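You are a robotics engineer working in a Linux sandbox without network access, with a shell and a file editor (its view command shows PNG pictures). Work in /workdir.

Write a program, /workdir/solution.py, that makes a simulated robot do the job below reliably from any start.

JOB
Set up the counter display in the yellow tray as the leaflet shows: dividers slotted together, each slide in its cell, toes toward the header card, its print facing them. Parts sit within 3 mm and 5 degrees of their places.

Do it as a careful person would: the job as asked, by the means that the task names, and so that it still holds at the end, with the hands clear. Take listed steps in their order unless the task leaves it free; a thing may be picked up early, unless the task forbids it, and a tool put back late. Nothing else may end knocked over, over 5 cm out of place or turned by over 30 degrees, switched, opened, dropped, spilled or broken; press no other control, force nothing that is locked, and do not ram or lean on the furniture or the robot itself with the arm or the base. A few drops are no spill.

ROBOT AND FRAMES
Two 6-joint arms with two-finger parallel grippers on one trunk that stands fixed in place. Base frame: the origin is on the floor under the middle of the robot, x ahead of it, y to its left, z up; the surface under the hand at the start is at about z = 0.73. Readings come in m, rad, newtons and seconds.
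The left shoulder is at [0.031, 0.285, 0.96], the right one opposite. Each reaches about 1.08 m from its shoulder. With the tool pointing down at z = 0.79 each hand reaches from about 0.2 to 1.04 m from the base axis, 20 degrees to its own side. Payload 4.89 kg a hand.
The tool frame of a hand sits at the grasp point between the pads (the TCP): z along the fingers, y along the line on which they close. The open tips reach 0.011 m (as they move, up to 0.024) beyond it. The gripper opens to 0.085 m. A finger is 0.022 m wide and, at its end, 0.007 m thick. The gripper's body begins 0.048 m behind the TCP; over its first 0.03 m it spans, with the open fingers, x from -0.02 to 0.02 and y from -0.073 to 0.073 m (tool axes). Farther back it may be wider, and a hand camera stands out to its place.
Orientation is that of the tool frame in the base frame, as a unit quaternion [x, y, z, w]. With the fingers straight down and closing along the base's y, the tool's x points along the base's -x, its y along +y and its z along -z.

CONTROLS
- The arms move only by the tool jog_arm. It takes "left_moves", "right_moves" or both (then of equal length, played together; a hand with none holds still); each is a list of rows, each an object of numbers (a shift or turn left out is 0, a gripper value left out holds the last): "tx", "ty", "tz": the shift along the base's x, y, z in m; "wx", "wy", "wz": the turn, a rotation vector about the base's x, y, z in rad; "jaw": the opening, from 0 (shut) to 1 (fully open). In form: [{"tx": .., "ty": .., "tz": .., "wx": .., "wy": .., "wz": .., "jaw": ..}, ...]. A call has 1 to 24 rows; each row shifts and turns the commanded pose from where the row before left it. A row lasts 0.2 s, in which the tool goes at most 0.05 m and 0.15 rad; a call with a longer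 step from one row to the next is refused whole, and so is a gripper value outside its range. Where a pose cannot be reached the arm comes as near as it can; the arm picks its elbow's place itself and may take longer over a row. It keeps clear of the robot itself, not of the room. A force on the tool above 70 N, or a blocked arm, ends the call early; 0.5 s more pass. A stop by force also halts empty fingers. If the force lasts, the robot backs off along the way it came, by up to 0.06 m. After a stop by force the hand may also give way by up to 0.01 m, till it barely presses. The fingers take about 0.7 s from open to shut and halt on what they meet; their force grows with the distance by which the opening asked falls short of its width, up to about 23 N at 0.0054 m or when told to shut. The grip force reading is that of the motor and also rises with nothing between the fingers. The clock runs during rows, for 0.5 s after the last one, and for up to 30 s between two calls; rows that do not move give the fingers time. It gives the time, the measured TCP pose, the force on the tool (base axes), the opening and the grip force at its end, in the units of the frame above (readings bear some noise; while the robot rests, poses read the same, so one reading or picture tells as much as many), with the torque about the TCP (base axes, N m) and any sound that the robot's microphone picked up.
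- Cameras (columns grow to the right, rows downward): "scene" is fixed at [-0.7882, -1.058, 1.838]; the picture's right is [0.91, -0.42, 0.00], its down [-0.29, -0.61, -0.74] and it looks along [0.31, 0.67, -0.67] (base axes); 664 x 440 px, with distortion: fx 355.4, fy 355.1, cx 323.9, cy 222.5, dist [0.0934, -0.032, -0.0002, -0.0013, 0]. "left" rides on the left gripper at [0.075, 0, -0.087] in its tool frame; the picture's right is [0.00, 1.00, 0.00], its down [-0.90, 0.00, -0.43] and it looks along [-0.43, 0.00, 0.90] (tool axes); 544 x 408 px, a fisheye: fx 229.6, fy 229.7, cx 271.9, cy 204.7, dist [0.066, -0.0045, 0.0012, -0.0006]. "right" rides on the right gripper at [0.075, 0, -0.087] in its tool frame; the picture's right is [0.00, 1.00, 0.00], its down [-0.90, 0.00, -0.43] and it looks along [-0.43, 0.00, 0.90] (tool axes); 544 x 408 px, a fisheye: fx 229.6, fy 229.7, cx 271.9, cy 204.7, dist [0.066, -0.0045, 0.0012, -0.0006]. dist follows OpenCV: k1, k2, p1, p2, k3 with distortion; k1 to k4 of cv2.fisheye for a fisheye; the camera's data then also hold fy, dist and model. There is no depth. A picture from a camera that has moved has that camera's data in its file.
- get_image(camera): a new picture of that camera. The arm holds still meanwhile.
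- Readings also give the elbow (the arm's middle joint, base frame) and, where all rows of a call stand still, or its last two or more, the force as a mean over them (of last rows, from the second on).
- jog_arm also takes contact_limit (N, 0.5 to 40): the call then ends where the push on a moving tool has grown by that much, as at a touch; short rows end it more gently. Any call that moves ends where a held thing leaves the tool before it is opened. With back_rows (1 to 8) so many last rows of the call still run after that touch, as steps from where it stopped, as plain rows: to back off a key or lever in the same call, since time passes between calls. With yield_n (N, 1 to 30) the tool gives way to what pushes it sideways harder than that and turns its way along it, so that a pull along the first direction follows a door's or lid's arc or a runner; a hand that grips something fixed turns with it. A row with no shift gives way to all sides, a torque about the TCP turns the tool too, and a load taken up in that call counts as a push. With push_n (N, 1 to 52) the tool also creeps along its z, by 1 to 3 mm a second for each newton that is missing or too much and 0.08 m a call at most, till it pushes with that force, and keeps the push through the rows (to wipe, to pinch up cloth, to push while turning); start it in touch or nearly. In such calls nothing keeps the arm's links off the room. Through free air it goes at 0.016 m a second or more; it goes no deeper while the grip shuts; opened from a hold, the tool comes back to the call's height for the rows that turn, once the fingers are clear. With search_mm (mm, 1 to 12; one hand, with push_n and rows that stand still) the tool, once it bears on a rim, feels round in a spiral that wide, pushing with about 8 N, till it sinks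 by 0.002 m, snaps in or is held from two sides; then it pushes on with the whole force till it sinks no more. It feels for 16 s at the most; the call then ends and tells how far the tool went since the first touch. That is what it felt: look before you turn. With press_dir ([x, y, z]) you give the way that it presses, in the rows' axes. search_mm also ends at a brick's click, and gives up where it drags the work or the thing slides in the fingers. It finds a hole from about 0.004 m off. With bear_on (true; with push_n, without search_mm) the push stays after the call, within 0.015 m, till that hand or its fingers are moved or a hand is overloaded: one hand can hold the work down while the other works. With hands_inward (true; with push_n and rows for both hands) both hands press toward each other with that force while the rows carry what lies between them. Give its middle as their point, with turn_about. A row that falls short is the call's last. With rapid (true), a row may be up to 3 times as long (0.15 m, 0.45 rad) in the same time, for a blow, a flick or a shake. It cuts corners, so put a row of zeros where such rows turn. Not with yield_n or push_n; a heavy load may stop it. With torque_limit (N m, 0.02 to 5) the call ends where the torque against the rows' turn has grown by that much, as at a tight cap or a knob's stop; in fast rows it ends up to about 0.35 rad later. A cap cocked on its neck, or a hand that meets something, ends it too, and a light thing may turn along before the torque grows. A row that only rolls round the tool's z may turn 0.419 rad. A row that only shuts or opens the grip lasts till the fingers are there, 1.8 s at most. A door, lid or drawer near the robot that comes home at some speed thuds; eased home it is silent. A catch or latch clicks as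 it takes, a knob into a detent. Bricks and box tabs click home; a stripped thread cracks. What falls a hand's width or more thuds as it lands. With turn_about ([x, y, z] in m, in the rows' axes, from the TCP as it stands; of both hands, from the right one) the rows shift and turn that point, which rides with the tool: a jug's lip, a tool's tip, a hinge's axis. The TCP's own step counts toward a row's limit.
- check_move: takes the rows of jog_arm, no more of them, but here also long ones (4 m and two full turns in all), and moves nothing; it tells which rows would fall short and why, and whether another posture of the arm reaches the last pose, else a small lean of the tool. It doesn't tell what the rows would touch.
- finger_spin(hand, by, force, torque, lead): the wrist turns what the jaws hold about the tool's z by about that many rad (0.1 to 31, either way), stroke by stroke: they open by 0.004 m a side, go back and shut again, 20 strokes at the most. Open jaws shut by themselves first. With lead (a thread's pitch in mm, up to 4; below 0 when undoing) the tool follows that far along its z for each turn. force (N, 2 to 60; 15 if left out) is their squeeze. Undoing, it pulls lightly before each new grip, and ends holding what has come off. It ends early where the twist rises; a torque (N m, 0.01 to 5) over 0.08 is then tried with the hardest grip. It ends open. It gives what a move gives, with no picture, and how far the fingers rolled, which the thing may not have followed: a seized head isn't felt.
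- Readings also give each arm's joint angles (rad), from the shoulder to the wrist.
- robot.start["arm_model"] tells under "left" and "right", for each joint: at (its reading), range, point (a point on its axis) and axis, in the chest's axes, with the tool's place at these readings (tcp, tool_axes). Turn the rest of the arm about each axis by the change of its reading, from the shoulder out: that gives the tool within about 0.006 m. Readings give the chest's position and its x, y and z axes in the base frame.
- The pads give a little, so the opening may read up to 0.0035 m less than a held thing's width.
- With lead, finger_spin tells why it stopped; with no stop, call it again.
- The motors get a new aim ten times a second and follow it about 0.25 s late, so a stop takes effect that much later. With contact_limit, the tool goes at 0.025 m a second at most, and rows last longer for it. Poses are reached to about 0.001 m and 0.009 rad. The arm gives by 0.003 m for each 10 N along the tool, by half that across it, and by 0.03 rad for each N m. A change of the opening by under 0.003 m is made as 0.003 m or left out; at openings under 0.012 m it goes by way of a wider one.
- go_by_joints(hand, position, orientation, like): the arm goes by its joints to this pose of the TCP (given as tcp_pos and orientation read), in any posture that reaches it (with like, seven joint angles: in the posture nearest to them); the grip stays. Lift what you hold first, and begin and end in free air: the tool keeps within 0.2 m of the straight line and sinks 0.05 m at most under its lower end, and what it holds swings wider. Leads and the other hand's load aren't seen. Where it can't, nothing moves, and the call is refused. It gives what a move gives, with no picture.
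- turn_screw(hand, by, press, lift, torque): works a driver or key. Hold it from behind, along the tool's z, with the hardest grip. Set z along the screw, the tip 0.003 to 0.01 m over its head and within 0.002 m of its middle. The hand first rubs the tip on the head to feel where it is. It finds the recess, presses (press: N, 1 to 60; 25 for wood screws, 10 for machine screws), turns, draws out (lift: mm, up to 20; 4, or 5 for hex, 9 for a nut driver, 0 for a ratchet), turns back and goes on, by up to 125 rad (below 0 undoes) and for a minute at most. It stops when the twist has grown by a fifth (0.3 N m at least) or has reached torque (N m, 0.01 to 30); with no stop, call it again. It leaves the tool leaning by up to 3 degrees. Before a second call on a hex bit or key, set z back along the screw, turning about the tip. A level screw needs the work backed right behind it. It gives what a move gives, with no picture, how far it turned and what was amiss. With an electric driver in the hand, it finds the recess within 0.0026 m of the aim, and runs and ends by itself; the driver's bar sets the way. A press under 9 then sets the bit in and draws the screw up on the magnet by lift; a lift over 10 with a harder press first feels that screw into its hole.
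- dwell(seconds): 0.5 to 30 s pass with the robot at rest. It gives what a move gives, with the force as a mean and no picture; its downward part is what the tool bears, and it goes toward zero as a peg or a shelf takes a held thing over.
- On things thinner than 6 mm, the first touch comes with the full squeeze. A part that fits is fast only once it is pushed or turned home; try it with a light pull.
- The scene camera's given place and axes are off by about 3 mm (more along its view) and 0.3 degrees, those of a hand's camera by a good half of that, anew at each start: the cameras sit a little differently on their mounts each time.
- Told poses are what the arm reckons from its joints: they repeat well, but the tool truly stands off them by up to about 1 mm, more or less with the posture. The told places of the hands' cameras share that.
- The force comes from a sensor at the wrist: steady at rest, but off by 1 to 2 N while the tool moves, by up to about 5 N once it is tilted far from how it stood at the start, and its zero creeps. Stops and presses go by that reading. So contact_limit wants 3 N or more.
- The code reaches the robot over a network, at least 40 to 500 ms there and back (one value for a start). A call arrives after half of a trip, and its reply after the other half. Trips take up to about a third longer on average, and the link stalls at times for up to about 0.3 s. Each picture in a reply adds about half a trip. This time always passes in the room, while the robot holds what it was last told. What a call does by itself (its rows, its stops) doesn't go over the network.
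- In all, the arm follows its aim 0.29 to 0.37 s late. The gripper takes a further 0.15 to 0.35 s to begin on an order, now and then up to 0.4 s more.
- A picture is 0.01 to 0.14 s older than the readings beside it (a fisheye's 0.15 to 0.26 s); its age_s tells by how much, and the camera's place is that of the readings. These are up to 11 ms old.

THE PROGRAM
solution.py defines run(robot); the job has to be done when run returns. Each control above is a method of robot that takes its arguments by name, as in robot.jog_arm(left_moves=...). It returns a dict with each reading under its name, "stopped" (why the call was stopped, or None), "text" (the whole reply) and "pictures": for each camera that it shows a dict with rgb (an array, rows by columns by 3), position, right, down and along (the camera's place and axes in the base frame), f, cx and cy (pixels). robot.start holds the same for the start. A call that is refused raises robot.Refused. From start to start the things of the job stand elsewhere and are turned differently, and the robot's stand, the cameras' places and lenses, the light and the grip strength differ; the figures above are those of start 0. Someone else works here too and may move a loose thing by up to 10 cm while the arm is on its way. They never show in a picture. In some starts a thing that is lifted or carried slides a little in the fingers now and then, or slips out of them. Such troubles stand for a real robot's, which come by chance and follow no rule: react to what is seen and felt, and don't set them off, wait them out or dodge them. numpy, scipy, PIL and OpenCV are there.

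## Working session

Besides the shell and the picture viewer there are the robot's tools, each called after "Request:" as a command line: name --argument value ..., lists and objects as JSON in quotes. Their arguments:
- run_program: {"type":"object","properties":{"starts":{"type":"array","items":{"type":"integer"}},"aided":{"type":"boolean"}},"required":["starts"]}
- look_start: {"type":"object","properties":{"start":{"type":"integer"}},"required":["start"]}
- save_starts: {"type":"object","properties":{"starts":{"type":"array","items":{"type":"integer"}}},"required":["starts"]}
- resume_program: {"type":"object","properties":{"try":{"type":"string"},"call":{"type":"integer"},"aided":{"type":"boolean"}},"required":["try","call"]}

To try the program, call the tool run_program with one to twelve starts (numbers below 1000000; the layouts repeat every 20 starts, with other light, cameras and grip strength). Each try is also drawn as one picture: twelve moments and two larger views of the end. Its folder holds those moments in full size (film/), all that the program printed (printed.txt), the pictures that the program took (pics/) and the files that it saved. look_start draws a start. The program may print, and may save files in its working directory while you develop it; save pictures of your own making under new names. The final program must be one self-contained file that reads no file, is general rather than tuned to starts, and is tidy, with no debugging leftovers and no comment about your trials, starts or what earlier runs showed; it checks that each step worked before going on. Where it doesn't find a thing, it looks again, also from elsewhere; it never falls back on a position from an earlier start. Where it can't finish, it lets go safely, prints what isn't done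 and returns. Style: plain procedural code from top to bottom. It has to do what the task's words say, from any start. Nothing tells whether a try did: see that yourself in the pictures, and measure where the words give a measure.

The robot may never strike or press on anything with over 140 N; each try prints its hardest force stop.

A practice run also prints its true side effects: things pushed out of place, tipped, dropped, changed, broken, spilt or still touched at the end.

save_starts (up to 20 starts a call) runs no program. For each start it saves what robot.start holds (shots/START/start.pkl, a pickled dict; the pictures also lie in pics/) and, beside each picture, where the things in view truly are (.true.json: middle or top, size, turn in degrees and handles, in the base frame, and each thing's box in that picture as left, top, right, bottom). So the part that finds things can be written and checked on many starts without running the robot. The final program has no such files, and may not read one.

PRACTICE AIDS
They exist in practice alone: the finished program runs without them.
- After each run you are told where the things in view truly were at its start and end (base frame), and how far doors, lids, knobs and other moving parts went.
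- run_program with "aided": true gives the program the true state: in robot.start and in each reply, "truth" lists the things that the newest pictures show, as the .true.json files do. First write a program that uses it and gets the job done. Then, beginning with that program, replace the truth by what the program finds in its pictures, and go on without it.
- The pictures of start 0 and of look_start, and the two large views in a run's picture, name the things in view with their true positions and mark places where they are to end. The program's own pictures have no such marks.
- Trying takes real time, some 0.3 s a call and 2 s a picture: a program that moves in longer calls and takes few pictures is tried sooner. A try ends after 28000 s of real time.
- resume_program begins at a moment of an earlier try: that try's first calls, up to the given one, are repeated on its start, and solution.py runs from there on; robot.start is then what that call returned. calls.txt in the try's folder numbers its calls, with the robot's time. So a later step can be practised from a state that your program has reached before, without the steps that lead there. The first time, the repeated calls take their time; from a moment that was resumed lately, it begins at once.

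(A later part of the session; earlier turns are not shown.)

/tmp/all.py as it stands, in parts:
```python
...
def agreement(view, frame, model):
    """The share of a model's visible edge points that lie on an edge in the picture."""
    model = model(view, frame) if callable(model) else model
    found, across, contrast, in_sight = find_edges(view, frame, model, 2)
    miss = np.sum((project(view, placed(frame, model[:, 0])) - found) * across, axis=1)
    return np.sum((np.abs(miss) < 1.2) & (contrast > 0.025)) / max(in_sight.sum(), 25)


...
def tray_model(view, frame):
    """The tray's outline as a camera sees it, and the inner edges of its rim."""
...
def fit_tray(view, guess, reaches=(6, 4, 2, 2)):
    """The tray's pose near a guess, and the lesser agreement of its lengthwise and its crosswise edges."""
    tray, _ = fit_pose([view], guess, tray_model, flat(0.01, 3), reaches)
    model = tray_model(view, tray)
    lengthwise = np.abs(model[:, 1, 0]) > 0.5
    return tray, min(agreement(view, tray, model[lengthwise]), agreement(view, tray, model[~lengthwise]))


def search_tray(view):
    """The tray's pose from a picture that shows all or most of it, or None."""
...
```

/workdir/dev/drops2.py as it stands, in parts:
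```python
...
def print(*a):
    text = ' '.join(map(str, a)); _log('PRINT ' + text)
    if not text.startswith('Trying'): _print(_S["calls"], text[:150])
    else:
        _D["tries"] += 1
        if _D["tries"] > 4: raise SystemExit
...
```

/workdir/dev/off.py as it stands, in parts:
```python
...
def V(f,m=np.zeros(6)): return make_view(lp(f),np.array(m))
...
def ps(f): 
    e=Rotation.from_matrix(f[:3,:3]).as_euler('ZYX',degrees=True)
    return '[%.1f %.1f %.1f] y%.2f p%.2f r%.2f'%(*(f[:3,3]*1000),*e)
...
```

View /tmp/sheet.png

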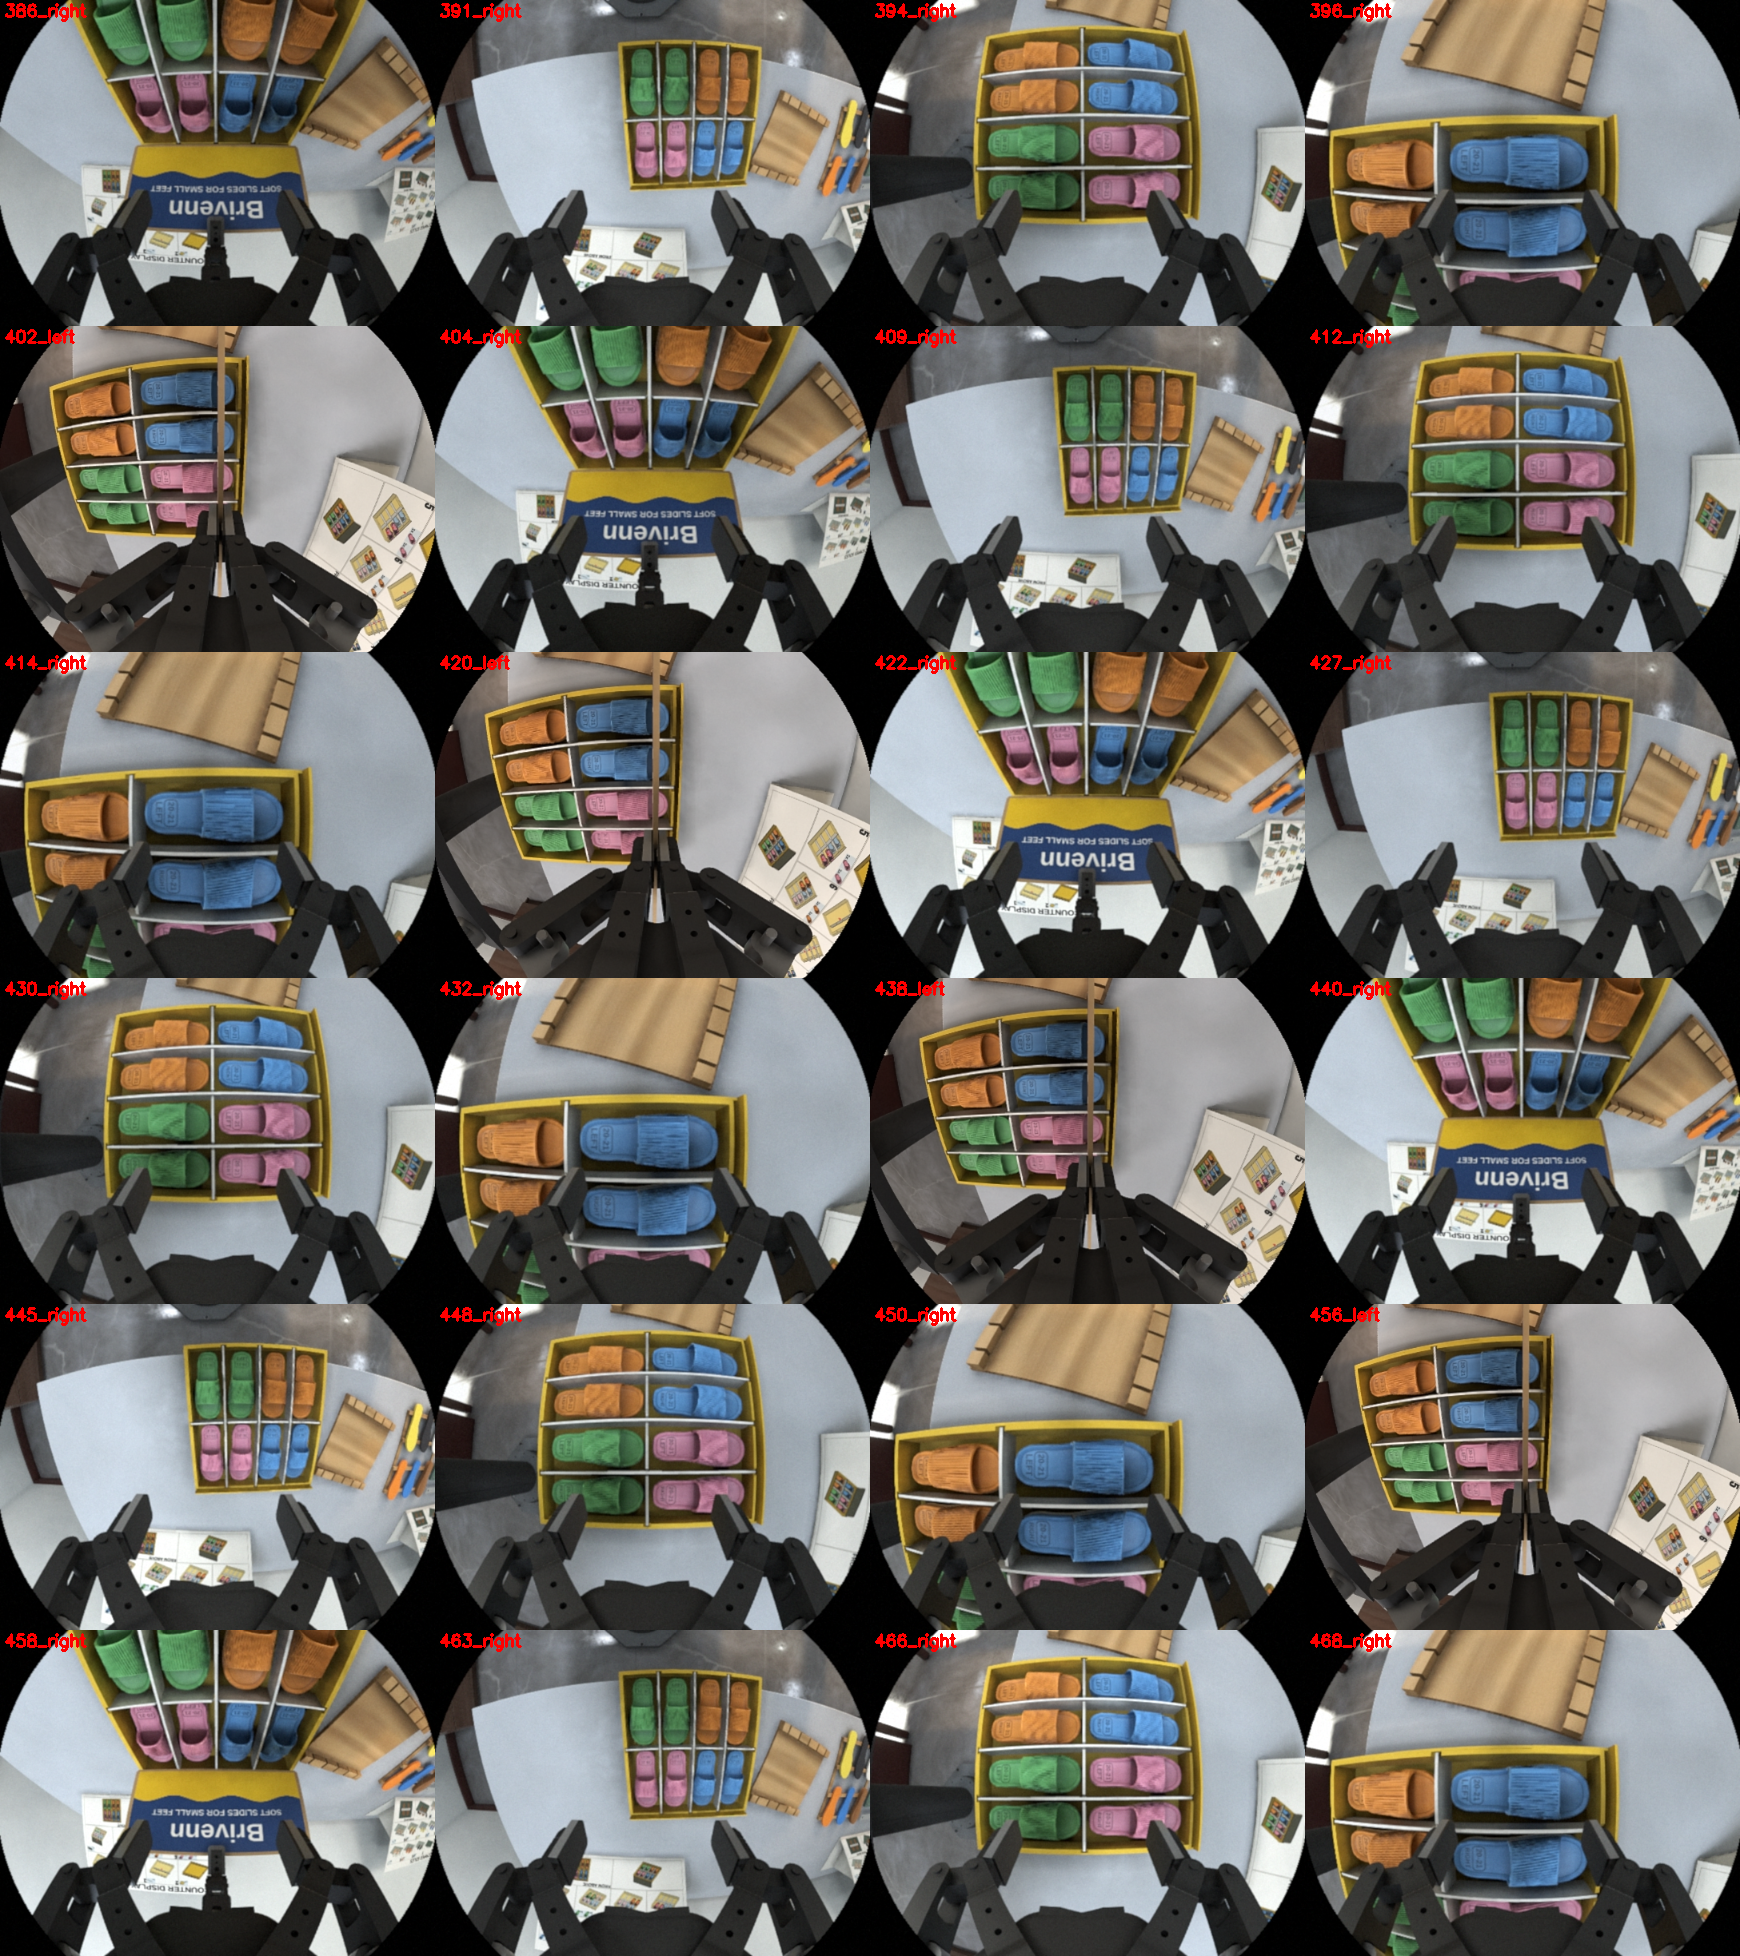

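```bash
cd /workdir && cat > /tmp/t1.py <<'E'
exec(open('/workdir/dev/off.py').read())
for run,(top,rs) in {'610':(391,[386,404,422,440]),}.items():
    d=f'/workdir/runs/040_start{run}/pics/'
    tray=search_tray(V(d+f'{top}_right.png')); print(ps(tray))
    for r in rs:
        v=V(d+f'{r}_right.png'); t,s=fit_tray(v,tray); m=tray_model(v,t); L=np.abs(m[:,1,0])>0.5
        print(r,ps(t),s,agreement(v,t,m[L]),agreement(v,t,m[~L]))
E
python3 /tmp/t1.py; for s in 600 601 602 603 604 605 606 607 608 609 611; do echo $s $(ls runs/040_start$s/pics/*.png | sed 's/.*\///;s/.png//;s/_left/l/;s/_right/r/' | sort -n | tail -n +84 | tr '\n' ' '); done
```

```text
[674.0 132.2 730.0] y1.72 p0.00 r0.00
386 [672.8 132.3 730.0] y1.52 p0.00 r0.00 0.24166666666666667 1.0 0.24166666666666667
404 [673.3 133.0 730.0] y1.43 p0.00 r0.00 0.26666666666666666 0.9802631578947368 0.26666666666666666
422 [673.2 131.9 730.0] y1.70 p0.00 r0.00 0.24166666666666667 0.9668874172185431 0.24166666666666667
440 [664.8 132.3 730.0] y1.35 p0.00 r0.00 0.2833333333333333 1.0 0.2833333333333333
600 372r 378r 385r 387r 390r 393r 401l 404r 406r 408r 411r 415r 418r 423r 430r 440r 442r 445l 447l 449l 457l 459r 474r 477l
601
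602 372r 376r 379r 385l 387r 391r 394r 400l 402r 406r 409r 415l 417l 419l 421l 424r 427r 429r 439r 444l 446l 448l 450l 453r 459r 463r 468r 473r 478l 481l 483l 485l 487l 489l 493l 495l 497l 499l 501l 503l 505l 507l 509l 511l 513l 515l 517l 520l 522l 525l 528l 530l 532l 534l 536l 539l 542l 544l 546l 548l 550l 552l 554l 556l 558l 560l 562l 564l 566l 568l
603 398l 400l 402l 411l 413r 425r 429l
604
605 385r 393r 395r 398l 400l 402l 411l 414r 419r 423r 425r 434r 436r 445r 447r 457r 459r 468r 470r 479r 489r 491r 500r 506l 510r 515r 518r 520r 522r 531r 533r 543r 549l 552r 557r 561r 563r 572r 574r 583r 592r 600l 603l 605l 607l 609l 611l 613l 615l 617l 619l 622l 624l 626l 628l 630l 632l 635l 637l 639l 641l 643l 647l 650l 652l 654l 656l 658l 660l 662l 664l 666l 668l 670l 672l 674l 677l 679l 682l 684l 686l 688l 690l 693l 696l 698l 700l 702l 704l 707l 709l 711l 713l 715l 717l 719l 721l 723l 725l 728l 730l 732l 734l 736l 740l 743l 745l 747l 749l 751l 760r 764r 770r 789r 791r 801r 803r 812r 821r 823r 825r 834r 843r 849l 852r 863r 867l 875l 877l
606 389l 391l 393l 401l 403r 408r 411r 416l 418r 423r 426r 431l 433r 442r 445l 453l 455l 458r
607 375r 380l 382r 394r 398l 401l 403l 406l 408l 410l 412l 414l 416l 418l 420l 423l 425l 427l 429l 431l 433l 435l 437l 439l 441l 453l 456l 458l 460l 463l 465l 473r 475r 485r 487r 496r 501l 503r 508r 511r 513r 522r 528l 530r 535r 538r 540r 549r 555l 558r 562r 565r 567r 576r 584l 587l 589l 591l 593l 595l 597l 599l 601l 603l 605l 608l 610l 612l 614l 616l 618l 620l 622l 624l 626l 629l 632l 634l 636l 639l 641l 643l 645l 647l 649l 651l 653l 655l 657l 659l 661l 663l 666l 668l 670l 672l 675l 678l 680l 682l 684l 686l 688l 690l 692l 694l 696l 699l 701l 703l 705l 707l 709l 711l 713l 715l 717l
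608 391l 393l 395l 403l 406r 410r 413r 415r 421l 423r 427r 430r 432r 438l 440r 444r 447r 449r 451r 457l 459r 463r 466r 468r 473l 476r 480r 483r 485r 490l 492r 497r 500r 502r 507l 509r 513r 517r 519r 524l 526r 530r 533r 535r 541l 543r 547r 550r 552r 557l 559l 561l 564l
609 398l
611
```

```bash
cd /workdir && cat src/h_slides.py; diff bak/src_c11c/g_cards.py src/g_cards.py; ls bak
```

```text
# ---------------------------------------------------------------- setting the slides

def cell_of(colour, foot):
    row, column = {"blue": (1, 1), "pink": (1, -1), "orange": (-1, 1), "green": (-1, -1)}[colour]
    return pose((CROSS_X + row * CELL_X / 2, (column + SIDE[foot] / 2) * CELL_Y, FLOOR))


def strap_grip(yaw, lean):
    """The tool's pose in a slide's frame for a grip on the strap, fore and aft, with the tips above the sole.
    The pads cover one leg of the strap's arch: squeezed at its crown alone, the slide tips over."""
    sine, cosine = abs(np.sin(np.radians(lean))), np.cos(np.radians(lean))
    aside = 0.012 * cosine ** 2 * (1 if lean > 0 else -1)
    return pose(STRAP * X, yaw) @ tool((aside, 0, 0.016 + 0.011 * sine + 0.014 * cosine), lean=lean) @ pose(-0.008 * Z)


def can_reach(hand, target):
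    """Whether a hand can work at this pose and above it, with its body and its camera higher than the tray."""
    return (abs(heading(target)) < 135 and tilt_of(target) > 133 and placed(target, CAMERA)[2] > TABLE + 0.085
            and all(slack(hand, shifted(target, lift * Z)) > SPARE for lift in (0, CARRY)))


def slide_grip(places):
    """A grip with which the right arm reaches a slide at all these places, or None."""
    side = -90 if places[-1][0, 0] > 0 else 90
    for yaw, lean in ((side, -25), (side, -12), (side, 0), (-side, 0), (-side, 15), (side, 15)):
        if all(can_reach("right", place @ strap_grip(yaw, lean)) for place in places):
            return strap_grip(yaw, lean)
    return None


def nearly_at(hand, place, grip):
    """The pose closest to its place, rolled if need be, to which a hand can bring a slide; or None."""
    for roll in sorted(range(-35, 36, 5), key=abs):
        slide = place @ pose((0, 0, 0.016 + 0.02 * abs(np.sin(np.radians(roll)))), roll=roll) @ pose(-0.016 * Z)
        if can_reach(hand, slide @ grip):
            return slide
    return None


def look_down_on(w, slide, grip):
    """A picture from straight above a slide, with the hand turned as for this grip."""
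    return look_from(w, "right", camera_at(slide[:3, 3] + 0.19 * Z, heading(slide @ grip), -25), TABLE + 0.1)


def unset(w, colour):
    return [(colour, foot) for foot in SIDE if (colour, foot) not in w.done]


def find_slide(w, colour):
    """A slide of this colour that has not been set yet. If none stands about, it is taken to be astray in the tray."""
    done = [w.tray @ cell_of(*slide) for slide in w.done]
    for x, y, z, yaw in ((0.02, -0.54, 0.31, -90), (0.05, -0.2, 0.31, 90), (0.03, -0.35, 0.23, 90),
                         (-0.05, -0.7, 0.31, -90), (0, -0.38, 0.23, -90), (0, -0.3, 0.31, -90), (0, 0.1, 0.31, -90)):
        view = look_from(w, "right", camera_over(w.tray, (x - w.offset, y, z), yaw, -15))
        for slide in search_slides(view, colour):
            if all(gap(slide, other)[0] > 0.035 for other in done + w.missed):
                return slide
    w.slide, w.spot, w.missed = unset(w, colour)[0], w.tray, []
    raise Trouble(f"no {colour} slide was found")


def read_foot(view, slide):
    """The foot that is printed on a slide, or None if the word is not clear."""
    scores = word_scores(view, slide)
    foot = max(scores, key=scores.get)
    return foot if scores[foot] > max(0.4, scores[OTHER[foot]] + 0.08) else None


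def read_slide(w, colour, guess, grip):
    """The exact pose of a slide, and its foot. A guess that proves false is left out of the next search."""
    w.missed.append(guess)
    view = look_down_on(w, guess, grip)
    slide, share = fit_either_way(view, guess, colour)
    if share < 0.7:
        raise Trouble(f"the {colour} slide is not where it was")
    w.missed = []
    foot = read_foot(view, slide)
    if foot is None:
        raise Trouble(f"the word on the {colour} slide could not be read")
    if (colour, foot) in w.done:
        recheck_slide(w, (colour, foot))
        raise Trouble(f"both {colour} slides read as {foot} ones")
    return slide, foot


def draw_slide_near(w, slide):
    """Takes a slide that is out of reach by the sides of its heel, and draws it toward the arm."""
    grip = tool((-0.04, 0, 0.01), 0 if slide[0, 0] > 0 else 180, 35) @ pose(-0.021 * Z)
    travel(w, "right", shifted(slide @ grip, 0.05 * Z), opening=0.054)
    if feel(w, "right", slide @ grip) > 0.005:
        raise Trouble("the fingers met something beside the slide")
    set_jaws(w, "right", 0.033)
    feel(w, "right", shifted(w.at["right"], -0.045 * facing(slide)[:3, 0]), 10)
    let_go(w, "right", 0.054)


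def take_slide(w, hand, slide, grip):
    w.hand, w.grip, w.spot = hand, grip, slide
    move(w, hand, shifted(slide @ grip, 0.032 * Z), pace=0.02, opening=SLIDE_OPEN)
    if feel(w, hand, slide @ grip) > 0.009:
        raise Trouble("the fingers met something above the slide")
    grasp(w, hand, SLIDE_SHUT, (SLIDE_SHUT, STRAP_LONG))


def take_from_table(w, colour):
    cells = [w.tray @ cell_of(colour, foot) for foot in SIDE]
    for _ in range(4):
        slide = find_slide(w, colour)
        grip = slide_grip([slide, *cells])
        if grip is not None:
            slide, foot = read_slide(w, colour, slide, grip)
            grip = slide_grip([slide, *cells])
        if grip is not None:
            w.slide = colour, foot
            return take_slide(w, "right", slide, grip)
        draw_slide_near(w, slide)
    raise Trouble(f"the {colour} slide is out of reach")


def find_stray(w, colour):
    """The pose of a slide that has left the fingers, from pictures all round the place; or None."""
    others = [w.tray @ cell_of(*slide) for slide in w.done if slide[0] == colour]
    for yaws, out in (((-100, 0, 100), 0.1), ((120, 40, -60), 0.13)):
        posts = [pose((*w.spot[:2, 3], TABLE), yaw) @ camera_at((-out, 0, 0.25), lean=10) for yaw in yaws]
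        slide = search_stray([look_from(w, "right", post) for post in posts], colour, w.spot[:3, 3], others)
        if slide is not None:
            return slide
    return None


def take_stray(w, slide):
    """Takes a slide, however it lies, with the hand and the grip that bring it best into its cell."""
    choices = []
    for hand, yaw, lean in product(SIDE, (-90, 90), range(-95, 96, 5)):
        grip = strap_grip(yaw, lean)
        laid = nearly_at(hand, w.tray @ cell_of(*w.slide), grip)
        if laid is not None and can_reach(hand, slide @ grip) and not w.holds[hand]:
            cost = (180 - tilt_of(slide @ grip)) ** 2 + 0.5 * lean ** 2 + 3 * tilt_of(laid) ** 2
            choices.append((cost + 400 * (hand == "left"), hand, yaw, lean))
    if not choices:
        raise Trouble("the slide lies so that it cannot be taken")
    _, hand, yaw, lean = min(choices)
    park(w, OTHER[hand])
    travel(w, hand, shifted(slide @ strap_grip(yaw, lean), 0.04 * Z), opening=SLIDE_OPEN)
    take_slide(w, hand, slide, strap_grip(yaw, lean))


def see_slide(w):
    """Looks whether the slide has slid in the fingers, and if so, how it lies now."""
    view = look(w, w.hand)
    see_tray(w, view)
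    model = slide_model(TINT[w.slide[0]], w.width[w.hand] / STRAP_LONG)
    held = w.at[w.hand] @ inverse(w.grip)
    slide, share = fit_pose([view], held, model, [0.0001, 0.003, 0.0005, 1, 1, 0.5], (8, 5, 3, 2))
    if share < 0.4:
        slide, share = fit_pose([view], held, model, [0.0001, 0.008, 0.005, 12, 2, 2], (8, 5, 3, 2))
    if share > 0.55 and np.any(np.greater(gap(slide, held), (0.0025, 8))):
        w.grip = inverse(slide) @ w.at[w.hand]


def laying(w, lift):
    """The tool pose that holds the slide so high above its place."""
    if not w.holds[w.hand]:
        raise Trouble("the slide slipped out of the fingers")
    slide = nearly_at(w.hand, w.tray @ cell_of(*w.slide), w.grip)
    if slide is None:
        raise Trouble("the slide's cell is out of reach")
    return shifted(slide @ w.grip, lift * Z)


def carry_slide(w):
    above = laying(w, CARRY)
    travel(w, w.hand, above, max(above[2, 3], w.at[w.hand][2, 3] + 0.05), pace=0.03)
    see_slide(w)
    move(w, w.hand, laying(w, 0.042), pace=0.01)


def lay_slide(w):
    """Lowers the held slide to its cell's floor, and lets go of it."""
    if feel(w, w.hand, laying(w, 0.005), 3) > 0.007:
        raise Trouble("the slide did not enter its cell")
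    feel(w, w.hand, laying(w, 0.0015), 5, 0.002)
    let_go(w, w.hand, SLIDE_OPEN - 0.004)


def settle_slide(w):
    """Checks and measures the slide in its cell, and shifts it until it lies true."""
    park(w, "left")
    (colour, foot), cell = w.slide, cell_of(*w.slide)
    for tries_left in (3, 2, 1, 0):
        grip = slide_grip([w.tray @ cell])
        if grip is None:
            raise Trouble("the tray is out of reach")
        view = look_down_on(w, w.tray @ cell, grip)
        see_tray(w, view)
        slide, share = fit_slide(view, w.tray @ cell, colour)
        distance, angle = gap(slide, w.tray @ cell)
        if share < 0.7 or distance > 0.012:
            raise Trouble(f"the {colour} slide is not lying in its cell")
        if read_foot(view, slide) == OTHER[foot]:
            w.slide = colour, OTHER[foot]
            w.done = [other for other in w.done if other != w.slide]
            raise Trouble(f"the {colour} slide lies in the other foot's cell")
        if distance < (0.0016 if tries_left > 1 else 0.0022) and angle < 3:
            w.done.append(w.slide)
            w.slide = None
            return
        if tries_left:
            take_slide(w, "right", slide, grip)
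            lay_slide(w)
    raise Trouble(f"the {colour} slide does not stay in its place")


def recheck_slide(w, slide):
    w.done.remove(slide)
    w.slide, w.spot = slide, w.tray @ cell_of(*slide)
    settle_slide(w)


def set_slide(w, colour):
    park(w, "left")
    stray = find_stray(w, colour) if w.slide else None
    if stray is None or (tilt_of(stray) < 10 and stray[2, 3] < TABLE + 0.008 and gap(stray, w.tray)[0] > TRAY_X):
        w.slide = None
        take_from_table(w, colour)
    elif np.any(np.greater(gap(stray, w.tray @ cell_of(*w.slide)), (0.01, 10))):
        take_stray(w, stray)
    if w.holds[w.hand]:
        carry_slide(w)
        lay_slide(w)
    settle_slide(w)


def set_pair(w, colour):
    while unset(w, colour):
        set_slide(w, colour)


def check_slides(w):
    """Looks at all slides together, and closely at any that seems to have been shifted."""
    for colour in HUES:
        set_pair(w, colour)
    view = look_from(w, "right", camera_over(w.tray, (0, -0.06, 0.27), -90, -25))
    see_tray(w, view)
    places = {slide: w.tray @ cell_of(*slide) for slide in w.done}
    for slide, place in places.items():
        seen, share = fit_slide(view, place, slide[0], (4, 2, 2))
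        if share < 0.4 or np.any(np.greater(gap(seen, place), (0.002, 3))):
            recheck_slide(w, slide)


def check_slides_meanwhile(w):
    """A falling header card may have shifted slides. They are seen to while the left hand waits with the card."""
    park(w, "left")
    card, grip = w.card, w.grip
    w.card, w.hand = None, "right"
    try:
        persist(w, check_slides)
        park(w, "right")
    finally:
        w.card = card
        take_hold(w, "left", grip)
solution_v1.py
src_c10a
src_c11a
src_c11b
src_c11c
src_c5
src_c6a
src_c7a
src_c8a
src_c9a
```

```bash
cd /workdir && python3 - <<'E'
import cv2,numpy as np
L=[('608','403_left'),('608','406_right'),('608','423_right'),('608','476_right'),('608','559_left'),('602','387_right'),('602','402_right'),('602','415_left'),('602','424_right'),('602','444_left'),('602','453_right'),('602','478_left'),('605','411_left'),('605','414_right'),('605','510_right'),('605','552_right'),('606','403_right'),('606','433_right'),('607','503_right'),('600','459_right')]
ims=[]
for s,n in L:
    im=cv2.resize(cv2.imread(f'runs/040_start{s}/pics/{n}.png'),(435,326)); cv2.putText(im,s+' '+n,(4,16),0,0.55,(0,0,255),2); ims.append(im)
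cv2.imwrite('/tmp/sheet.png',np.vstack([np.hstack(ims[i:i+4]) for i in range(0,len(ims),4)]))
E
```

```text
(no output)
```

View /tmp/sheet.png

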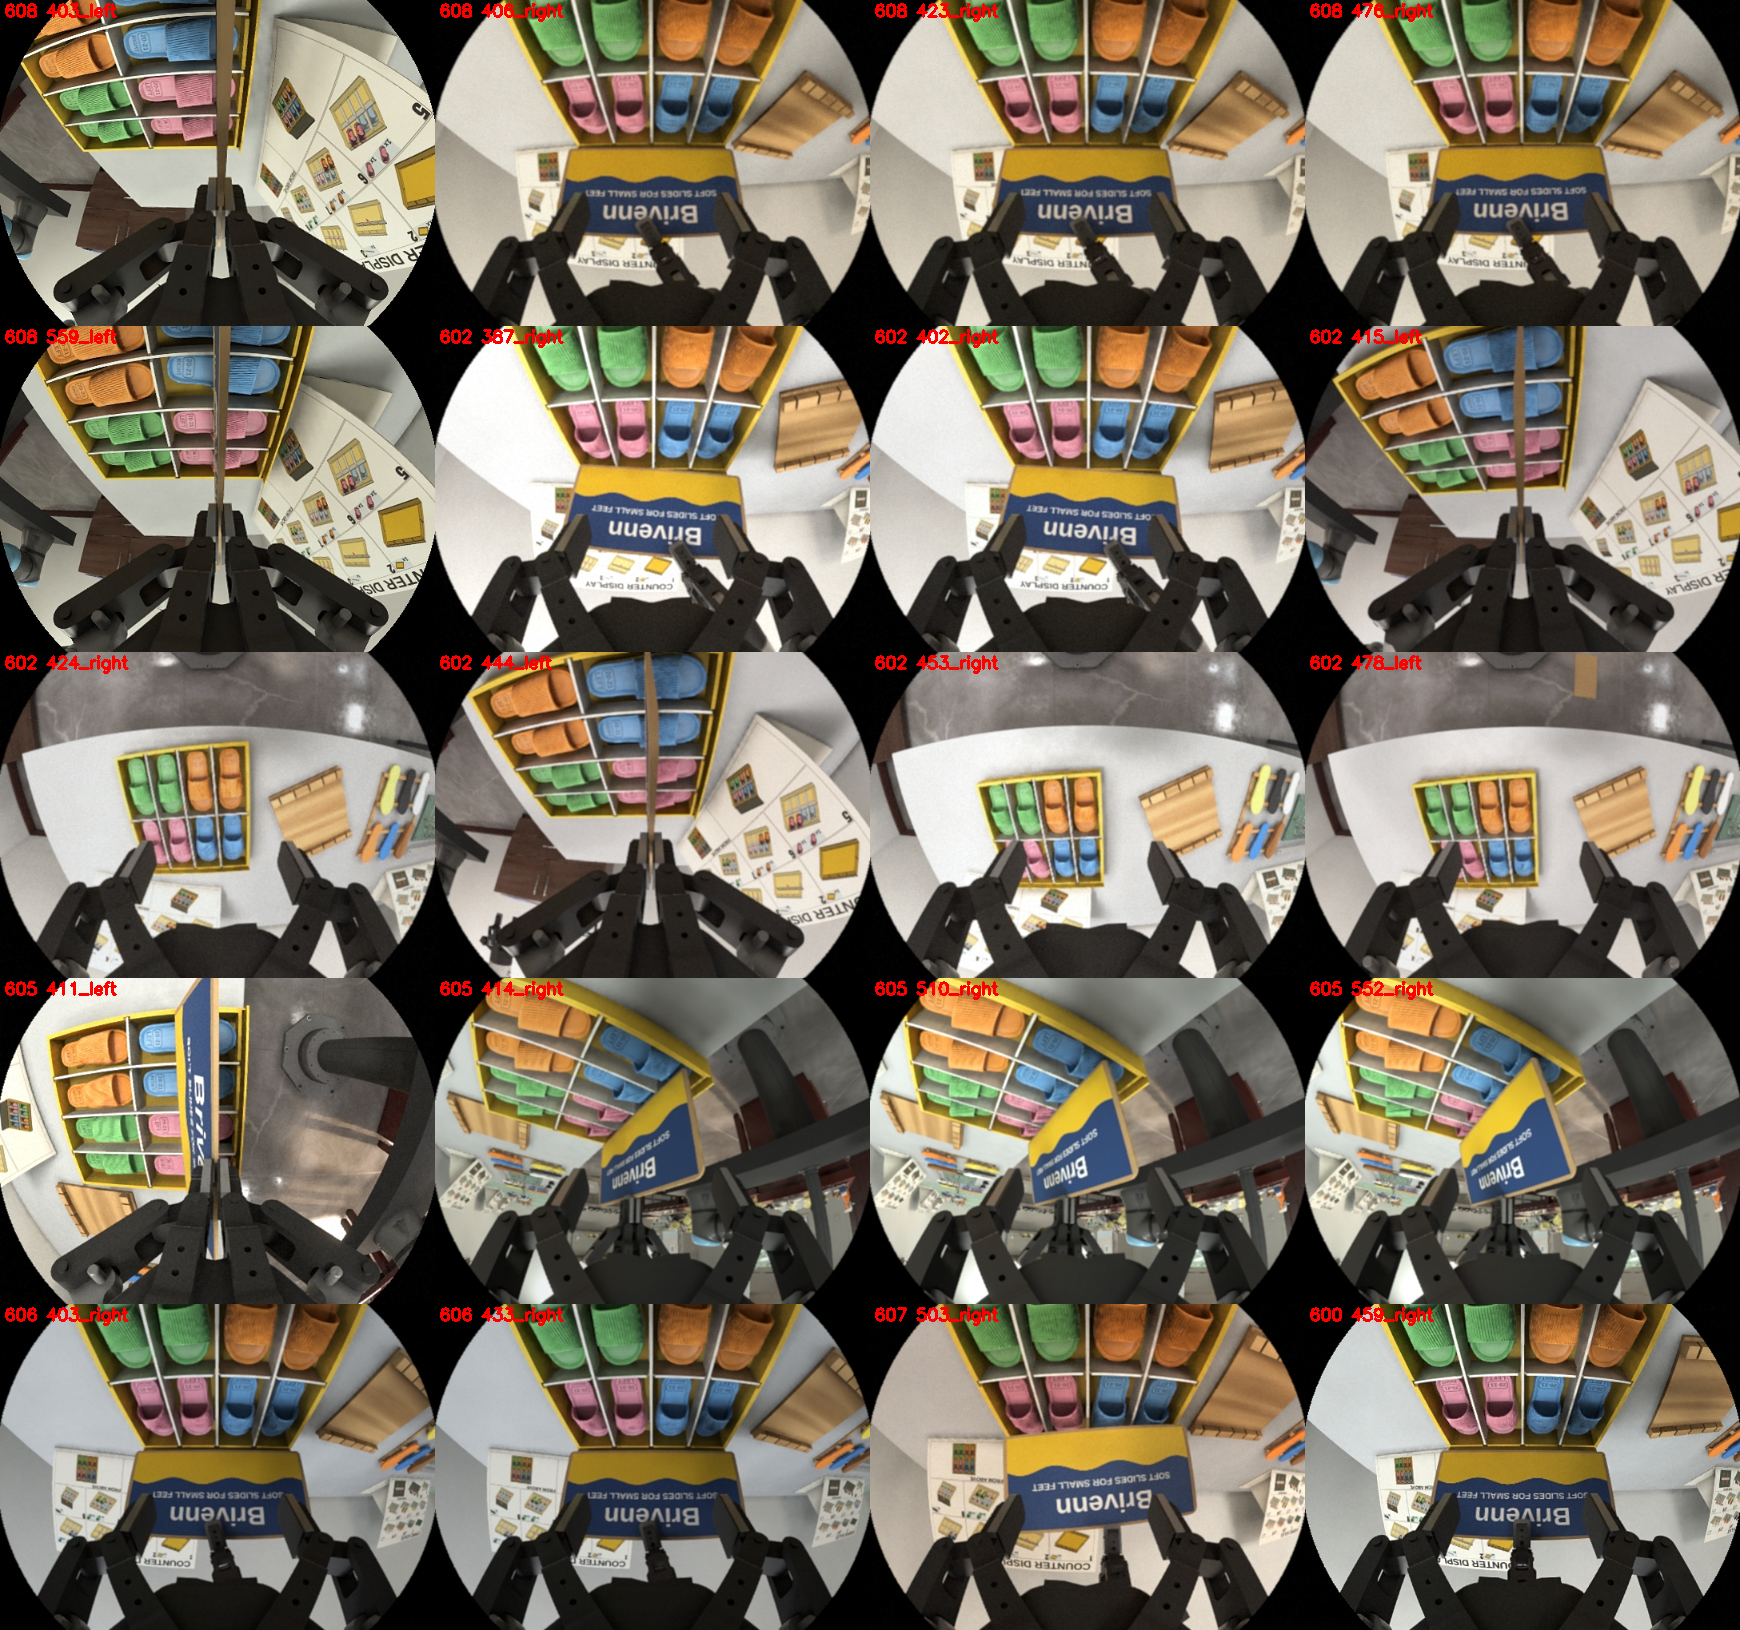

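```bash
cd /workdir && for d in runs/02[6-9]_* runs/03[0-9]_*; do [ -f $d/log.txt ] || continue; awk -v d=$d '/=== .* set_card .*header/{h=1} /=== .*(put_tray|check_display)/{h=0} h&&/see_tray_below.*tray .*sh/{printf "%s L%s ", (n++?"":d), $NF} h&&/see_card.*tray .*sh0|see_card.*tray .*sh1/&&!/GRIP/{printf "R%s(%s) ", $NF,substr($3,10,6)} h&&/GRIP/{printf "G%s,%s ", $5,$9} END{if(n)print ""}' $d/log.txt; done | sed 's/sh//g' | cut -c1-200
```

```text
R0.92(insert) G[-34.1,p0.2 R0.94(insert) G[-33.4,p-0.6 R0.92(insert) G[-31.7,p0.1 R0.86(insert) G[-29.7,p-5.1 R0.83(insert) G[2.7,p0.1 R0.95(insert) G[-40.7,p30.6 R0.99(insert) G[1.0,p15.2 R1.00(inser
R0.50(pass_t) G[-35.3,p-2.6 R0.50(pass_t) G[-32.4,p1.7 runs/038_start503 L0.07  L0.00 R0.54(pass_t) G[96.0,p22.1  L0.81 R0.93(insert) G[-41.9,p30.4 
R0.50(pass_t) G[31.0,p1.1 R0.50(pass_t) G[30.9,p-2.4 runs/038_start506 L0.84 R0.93(insert) G[-32.8,p-0.2 
R0.50(pass_t) G[-123.9,p0.5 R0.50(pass_t) G[-35.1,p-0.1 R0.94(pass_t) G[-120.5,p0.5 R0.72(pass_t) G[-118.7,p0.7 runs/039_start501 L0.85 R0.96(insert) G[-31.4,p0.0 
R0.50(pass_t) G[-33.0,p1.4 R0.50(pass_t) G[-30.7,p1.4 R1.00(pass_t) G[-119.6,p-1.6 runs/039_start503 L0.83 R0.83(insert) G[-0.2,p15.3 
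R0.95(pass_t) G[-120.3,p-0.0 R0.50(pass_t) G[-32.2,p0.1 R0.50(pass_t) G[-32.9,p0.7 runs/039_start508 L0.25  L0.29  L0.25  L0.26  L0.34  L0.23  L0.32  L0.34  L0.23  L0.27  L0.29  L0.22  L0.26  L0.34  L
R0.93(pass_t) G[-99.1,p-1.1 R0.50(pass_t) G[-29.5,p2.2 R0.50(pass_t) G[-33.3,p1.4 runs/039_start511 L0.83 R0.93(insert) G[0.8,p0.2 
R0.50(pass_t) G[32.8,p-0.9 runs/039_start514 L0.84 R0.83(insert) G[32.4,p0.5 
R0.98(pass_t) G[-119.8,p0.7 R0.98(pass_t) G[-119.0,p1.4 R0.57(pass_t) G[98.7,p-1.5 runs/039_start516 L0.83 R1.00(insert) G[-0.6,p0.3 
R0.50(pass_t) G[-31.9,p-0.5 R0.50(pass_t) G[-31.8,p-0.2 R1.00(pass_t) G[-128.0,p25.4 R1.00(pass_t) G[-129.2,p25.6 R1.00(pass_t) G[-128.7,p25.7 R0.99(pass_t) G[-128.6,p25.8 
```

```bash
cd /workdir && for d in runs/02[6-9]_* runs/03[0-9]_*; do [ -f $d/log.txt ] || continue; awk -v d=$d '/=== .* set_card .*header/{h=1} /=== .*(put_tray|check_display)/{h=0} h&&/(see_tray_below|see_tray<insert|insert_card:).* tray .*sh/{s=s" L"$NF} h&&/see_card<insert.* tray .*sh/{s=s" R"$NF} h&&/insert.*GRIP/{s=s" G"$5 $9} END{if(s)print d, s}' $d/log.txt; done | sed 's/sh//g;s/runs.//' | cut -c1-130 | tail -50; grep -n "see_tray_below" runs/039_start508/log.txt | head -12 | cut -c1-150
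```

```text
027_start309  L0.84 L0.92 R0.92 G[-34.1p0.2
027_start310  L0.33 L0.81 L0.94 R0.94 G[-33.4p-0.6
027_start318  L0.82 L0.92 R0.92 G[-31.7p0.1 L0.82 L0.86 R0.86 G[-29.7p-5.1
028_start405  L0.78 L0.83 R0.83 G[2.7p0.1
028_start408  L0.98 L0.95 R0.95 G[-40.7p30.6
028_start409  L0.89 L0.99 R0.99 G[1.0p15.2
028_start410  L0.90 L1.00 R1.00 G[2.7p0.3
028_start411  L0.85 L0.96 R0.96 G[1.5p0.2
028_start417  L0.79 L0.98 R0.98 G[-40.0p30.1
028_start418  L0.82 L0.97 R0.97 G[-30.2p-0.1
032_start400  L0.86 L0.50 R0.50 G[-1.9p0.4
032_start401  L0.78 L1.00 R1.00 G[-1.2p0.4
032_start402  L0.80 L0.98 R0.98 G[-41.5p30.1
032_start403  L0.93 L1.00 R1.00 G[-1.8p15.3
032_start404  L0.87 L1.00 R1.00 G[1.7p0.6
032_start406  L0.79 L0.97 R0.97 G[1.6p15.0
032_start407  L0.80 L1.00 R1.00 G[1.4p15.1
032_start412  L0.86 L1.00 R1.00 G[-0.3p-0.2
032_start413  L0.81 L0.80 R0.80 G[0.4p0.4
032_start415  L0.79 L0.90 R0.90 G[-1.8p15.1
032_start419  L0.82 L1.00 R1.00 G[95.1p32.1
037_start501  L0.84 L1.00 R1.00 G[-0.1p0.1
037_start502  L0.94 L0.49 R0.49 G[-38.4p28.1
037_start505  L0.84 L0.90 R0.90 G[98.6p4.6
038_start500  L0.80 L0.88 R0.88 G[1.7p0.3
038_start503  L0.07 L0.00 L0.81 L0.93 R0.93 G[-41.9p30.4
038_start506  L0.84 L0.93 R0.93 G[-32.8p-0.2
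039_start501  L0.85 L0.96 R0.96 G[-31.4p0.0
039_start503  L0.83 L0.83 R0.83 G[-0.2p15.3
039_start508  L0.25 L0.29 L0.25 L0.26 L0.34 L0.23 L0.32 L0.34 L0.23 L0.27 L0.29 L0.22 L0.26 L0.34 L0.25 L0.27 L0.41 L0.21 L0.26 L0
039_start511  L0.83 L0.93 R0.93 G[0.8p0.2
039_start514  L0.84 L0.83 R0.83 G[32.4p0.5
039_start516  L0.83 L1.00 R1.00 G[-0.6p0.3
117: 76  220 see_tray_below<insert_card: l [735.7 -12.7 830.8] h-91.9 F[0.1, -0.5, -0.7] w2.7 g18.6 
118: 77  220 see_tray_below<insert_card: LOOK left three-s[0.736, -0.013, 0.806] y88 t0
119: 77  220 see_tray_below<insert_card: tray [738.7 -13.0 730.0] y-1.8 p0.0 r0.0 sh0.99
226:144  406 see_tray_below<insert_card: l [711.8 -77.2 831.6] h-1.8 F[0.4, -1.3, -0.5] w2.7 g17.8 
227:145  406 see_tray_below<insert_card: LOOK left one-slo[0.734, -0.078, 0.808] y178 t0
228:145  406 see_tray_below<insert_card: tray [738.3 -11.0 730.0] y-1.7 p0.0 r0.0 sh1.00
336:209  579 see_tray_below<insert_card: l [714.2 -10.4 831.5] h-1.9 F[0.2, -2.2, -0.3] w2.7 g18.5 
337:210  579 see_tray_below<insert_card: LOOK left one-slo[0.738, -0.011, 0.81] y-2 t1
338:210  579 see_tray_below<insert_card: tray [737.9 -11.0 730.0] y-1.8 p0.0 r0.0 sh0.99
448:279  765 see_tray_below<insert_card: l [715.2 56.6 830.4] h-1.5 F[-0.1, -1.6, -0.6] w2.7 g18.1 
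449:280  765 see_tray_below<insert_card: LOOK left one-slo[0.736, 0.056, 0.807] y178 t0
450:280  765 see_tray_below<insert_card: tray [737.1 -11.0 730.0] y-1.7 p0.0 r0.0 sh0.97
```

```bash
cd /workdir && python3 - <<'E'
import cv2,numpy as np
L=[('607',f'{n}_left') for n in (584,587,591,595,599,603,610,614,620,626,641,649,705,709,713,717)]+[('605',f'{n}_left') for n in (600,603,607,611,622,630,682,747)]
ims=[]
for s,n in L:
    im=cv2.resize(cv2.imread(f'runs/040_start{s}/pics/{n}.png'),(408,306)); cv2.putText(im,s+' '+n,(4,16),0,0.55,(0,0,255),2); ims.append(im)
cv2.imwrite('/tmp/sheet.png',np.vstack([np.hstack(ims[i:i+4]) for i in range(0,len(ims),4)]))
E
```

```text
(no output)
```

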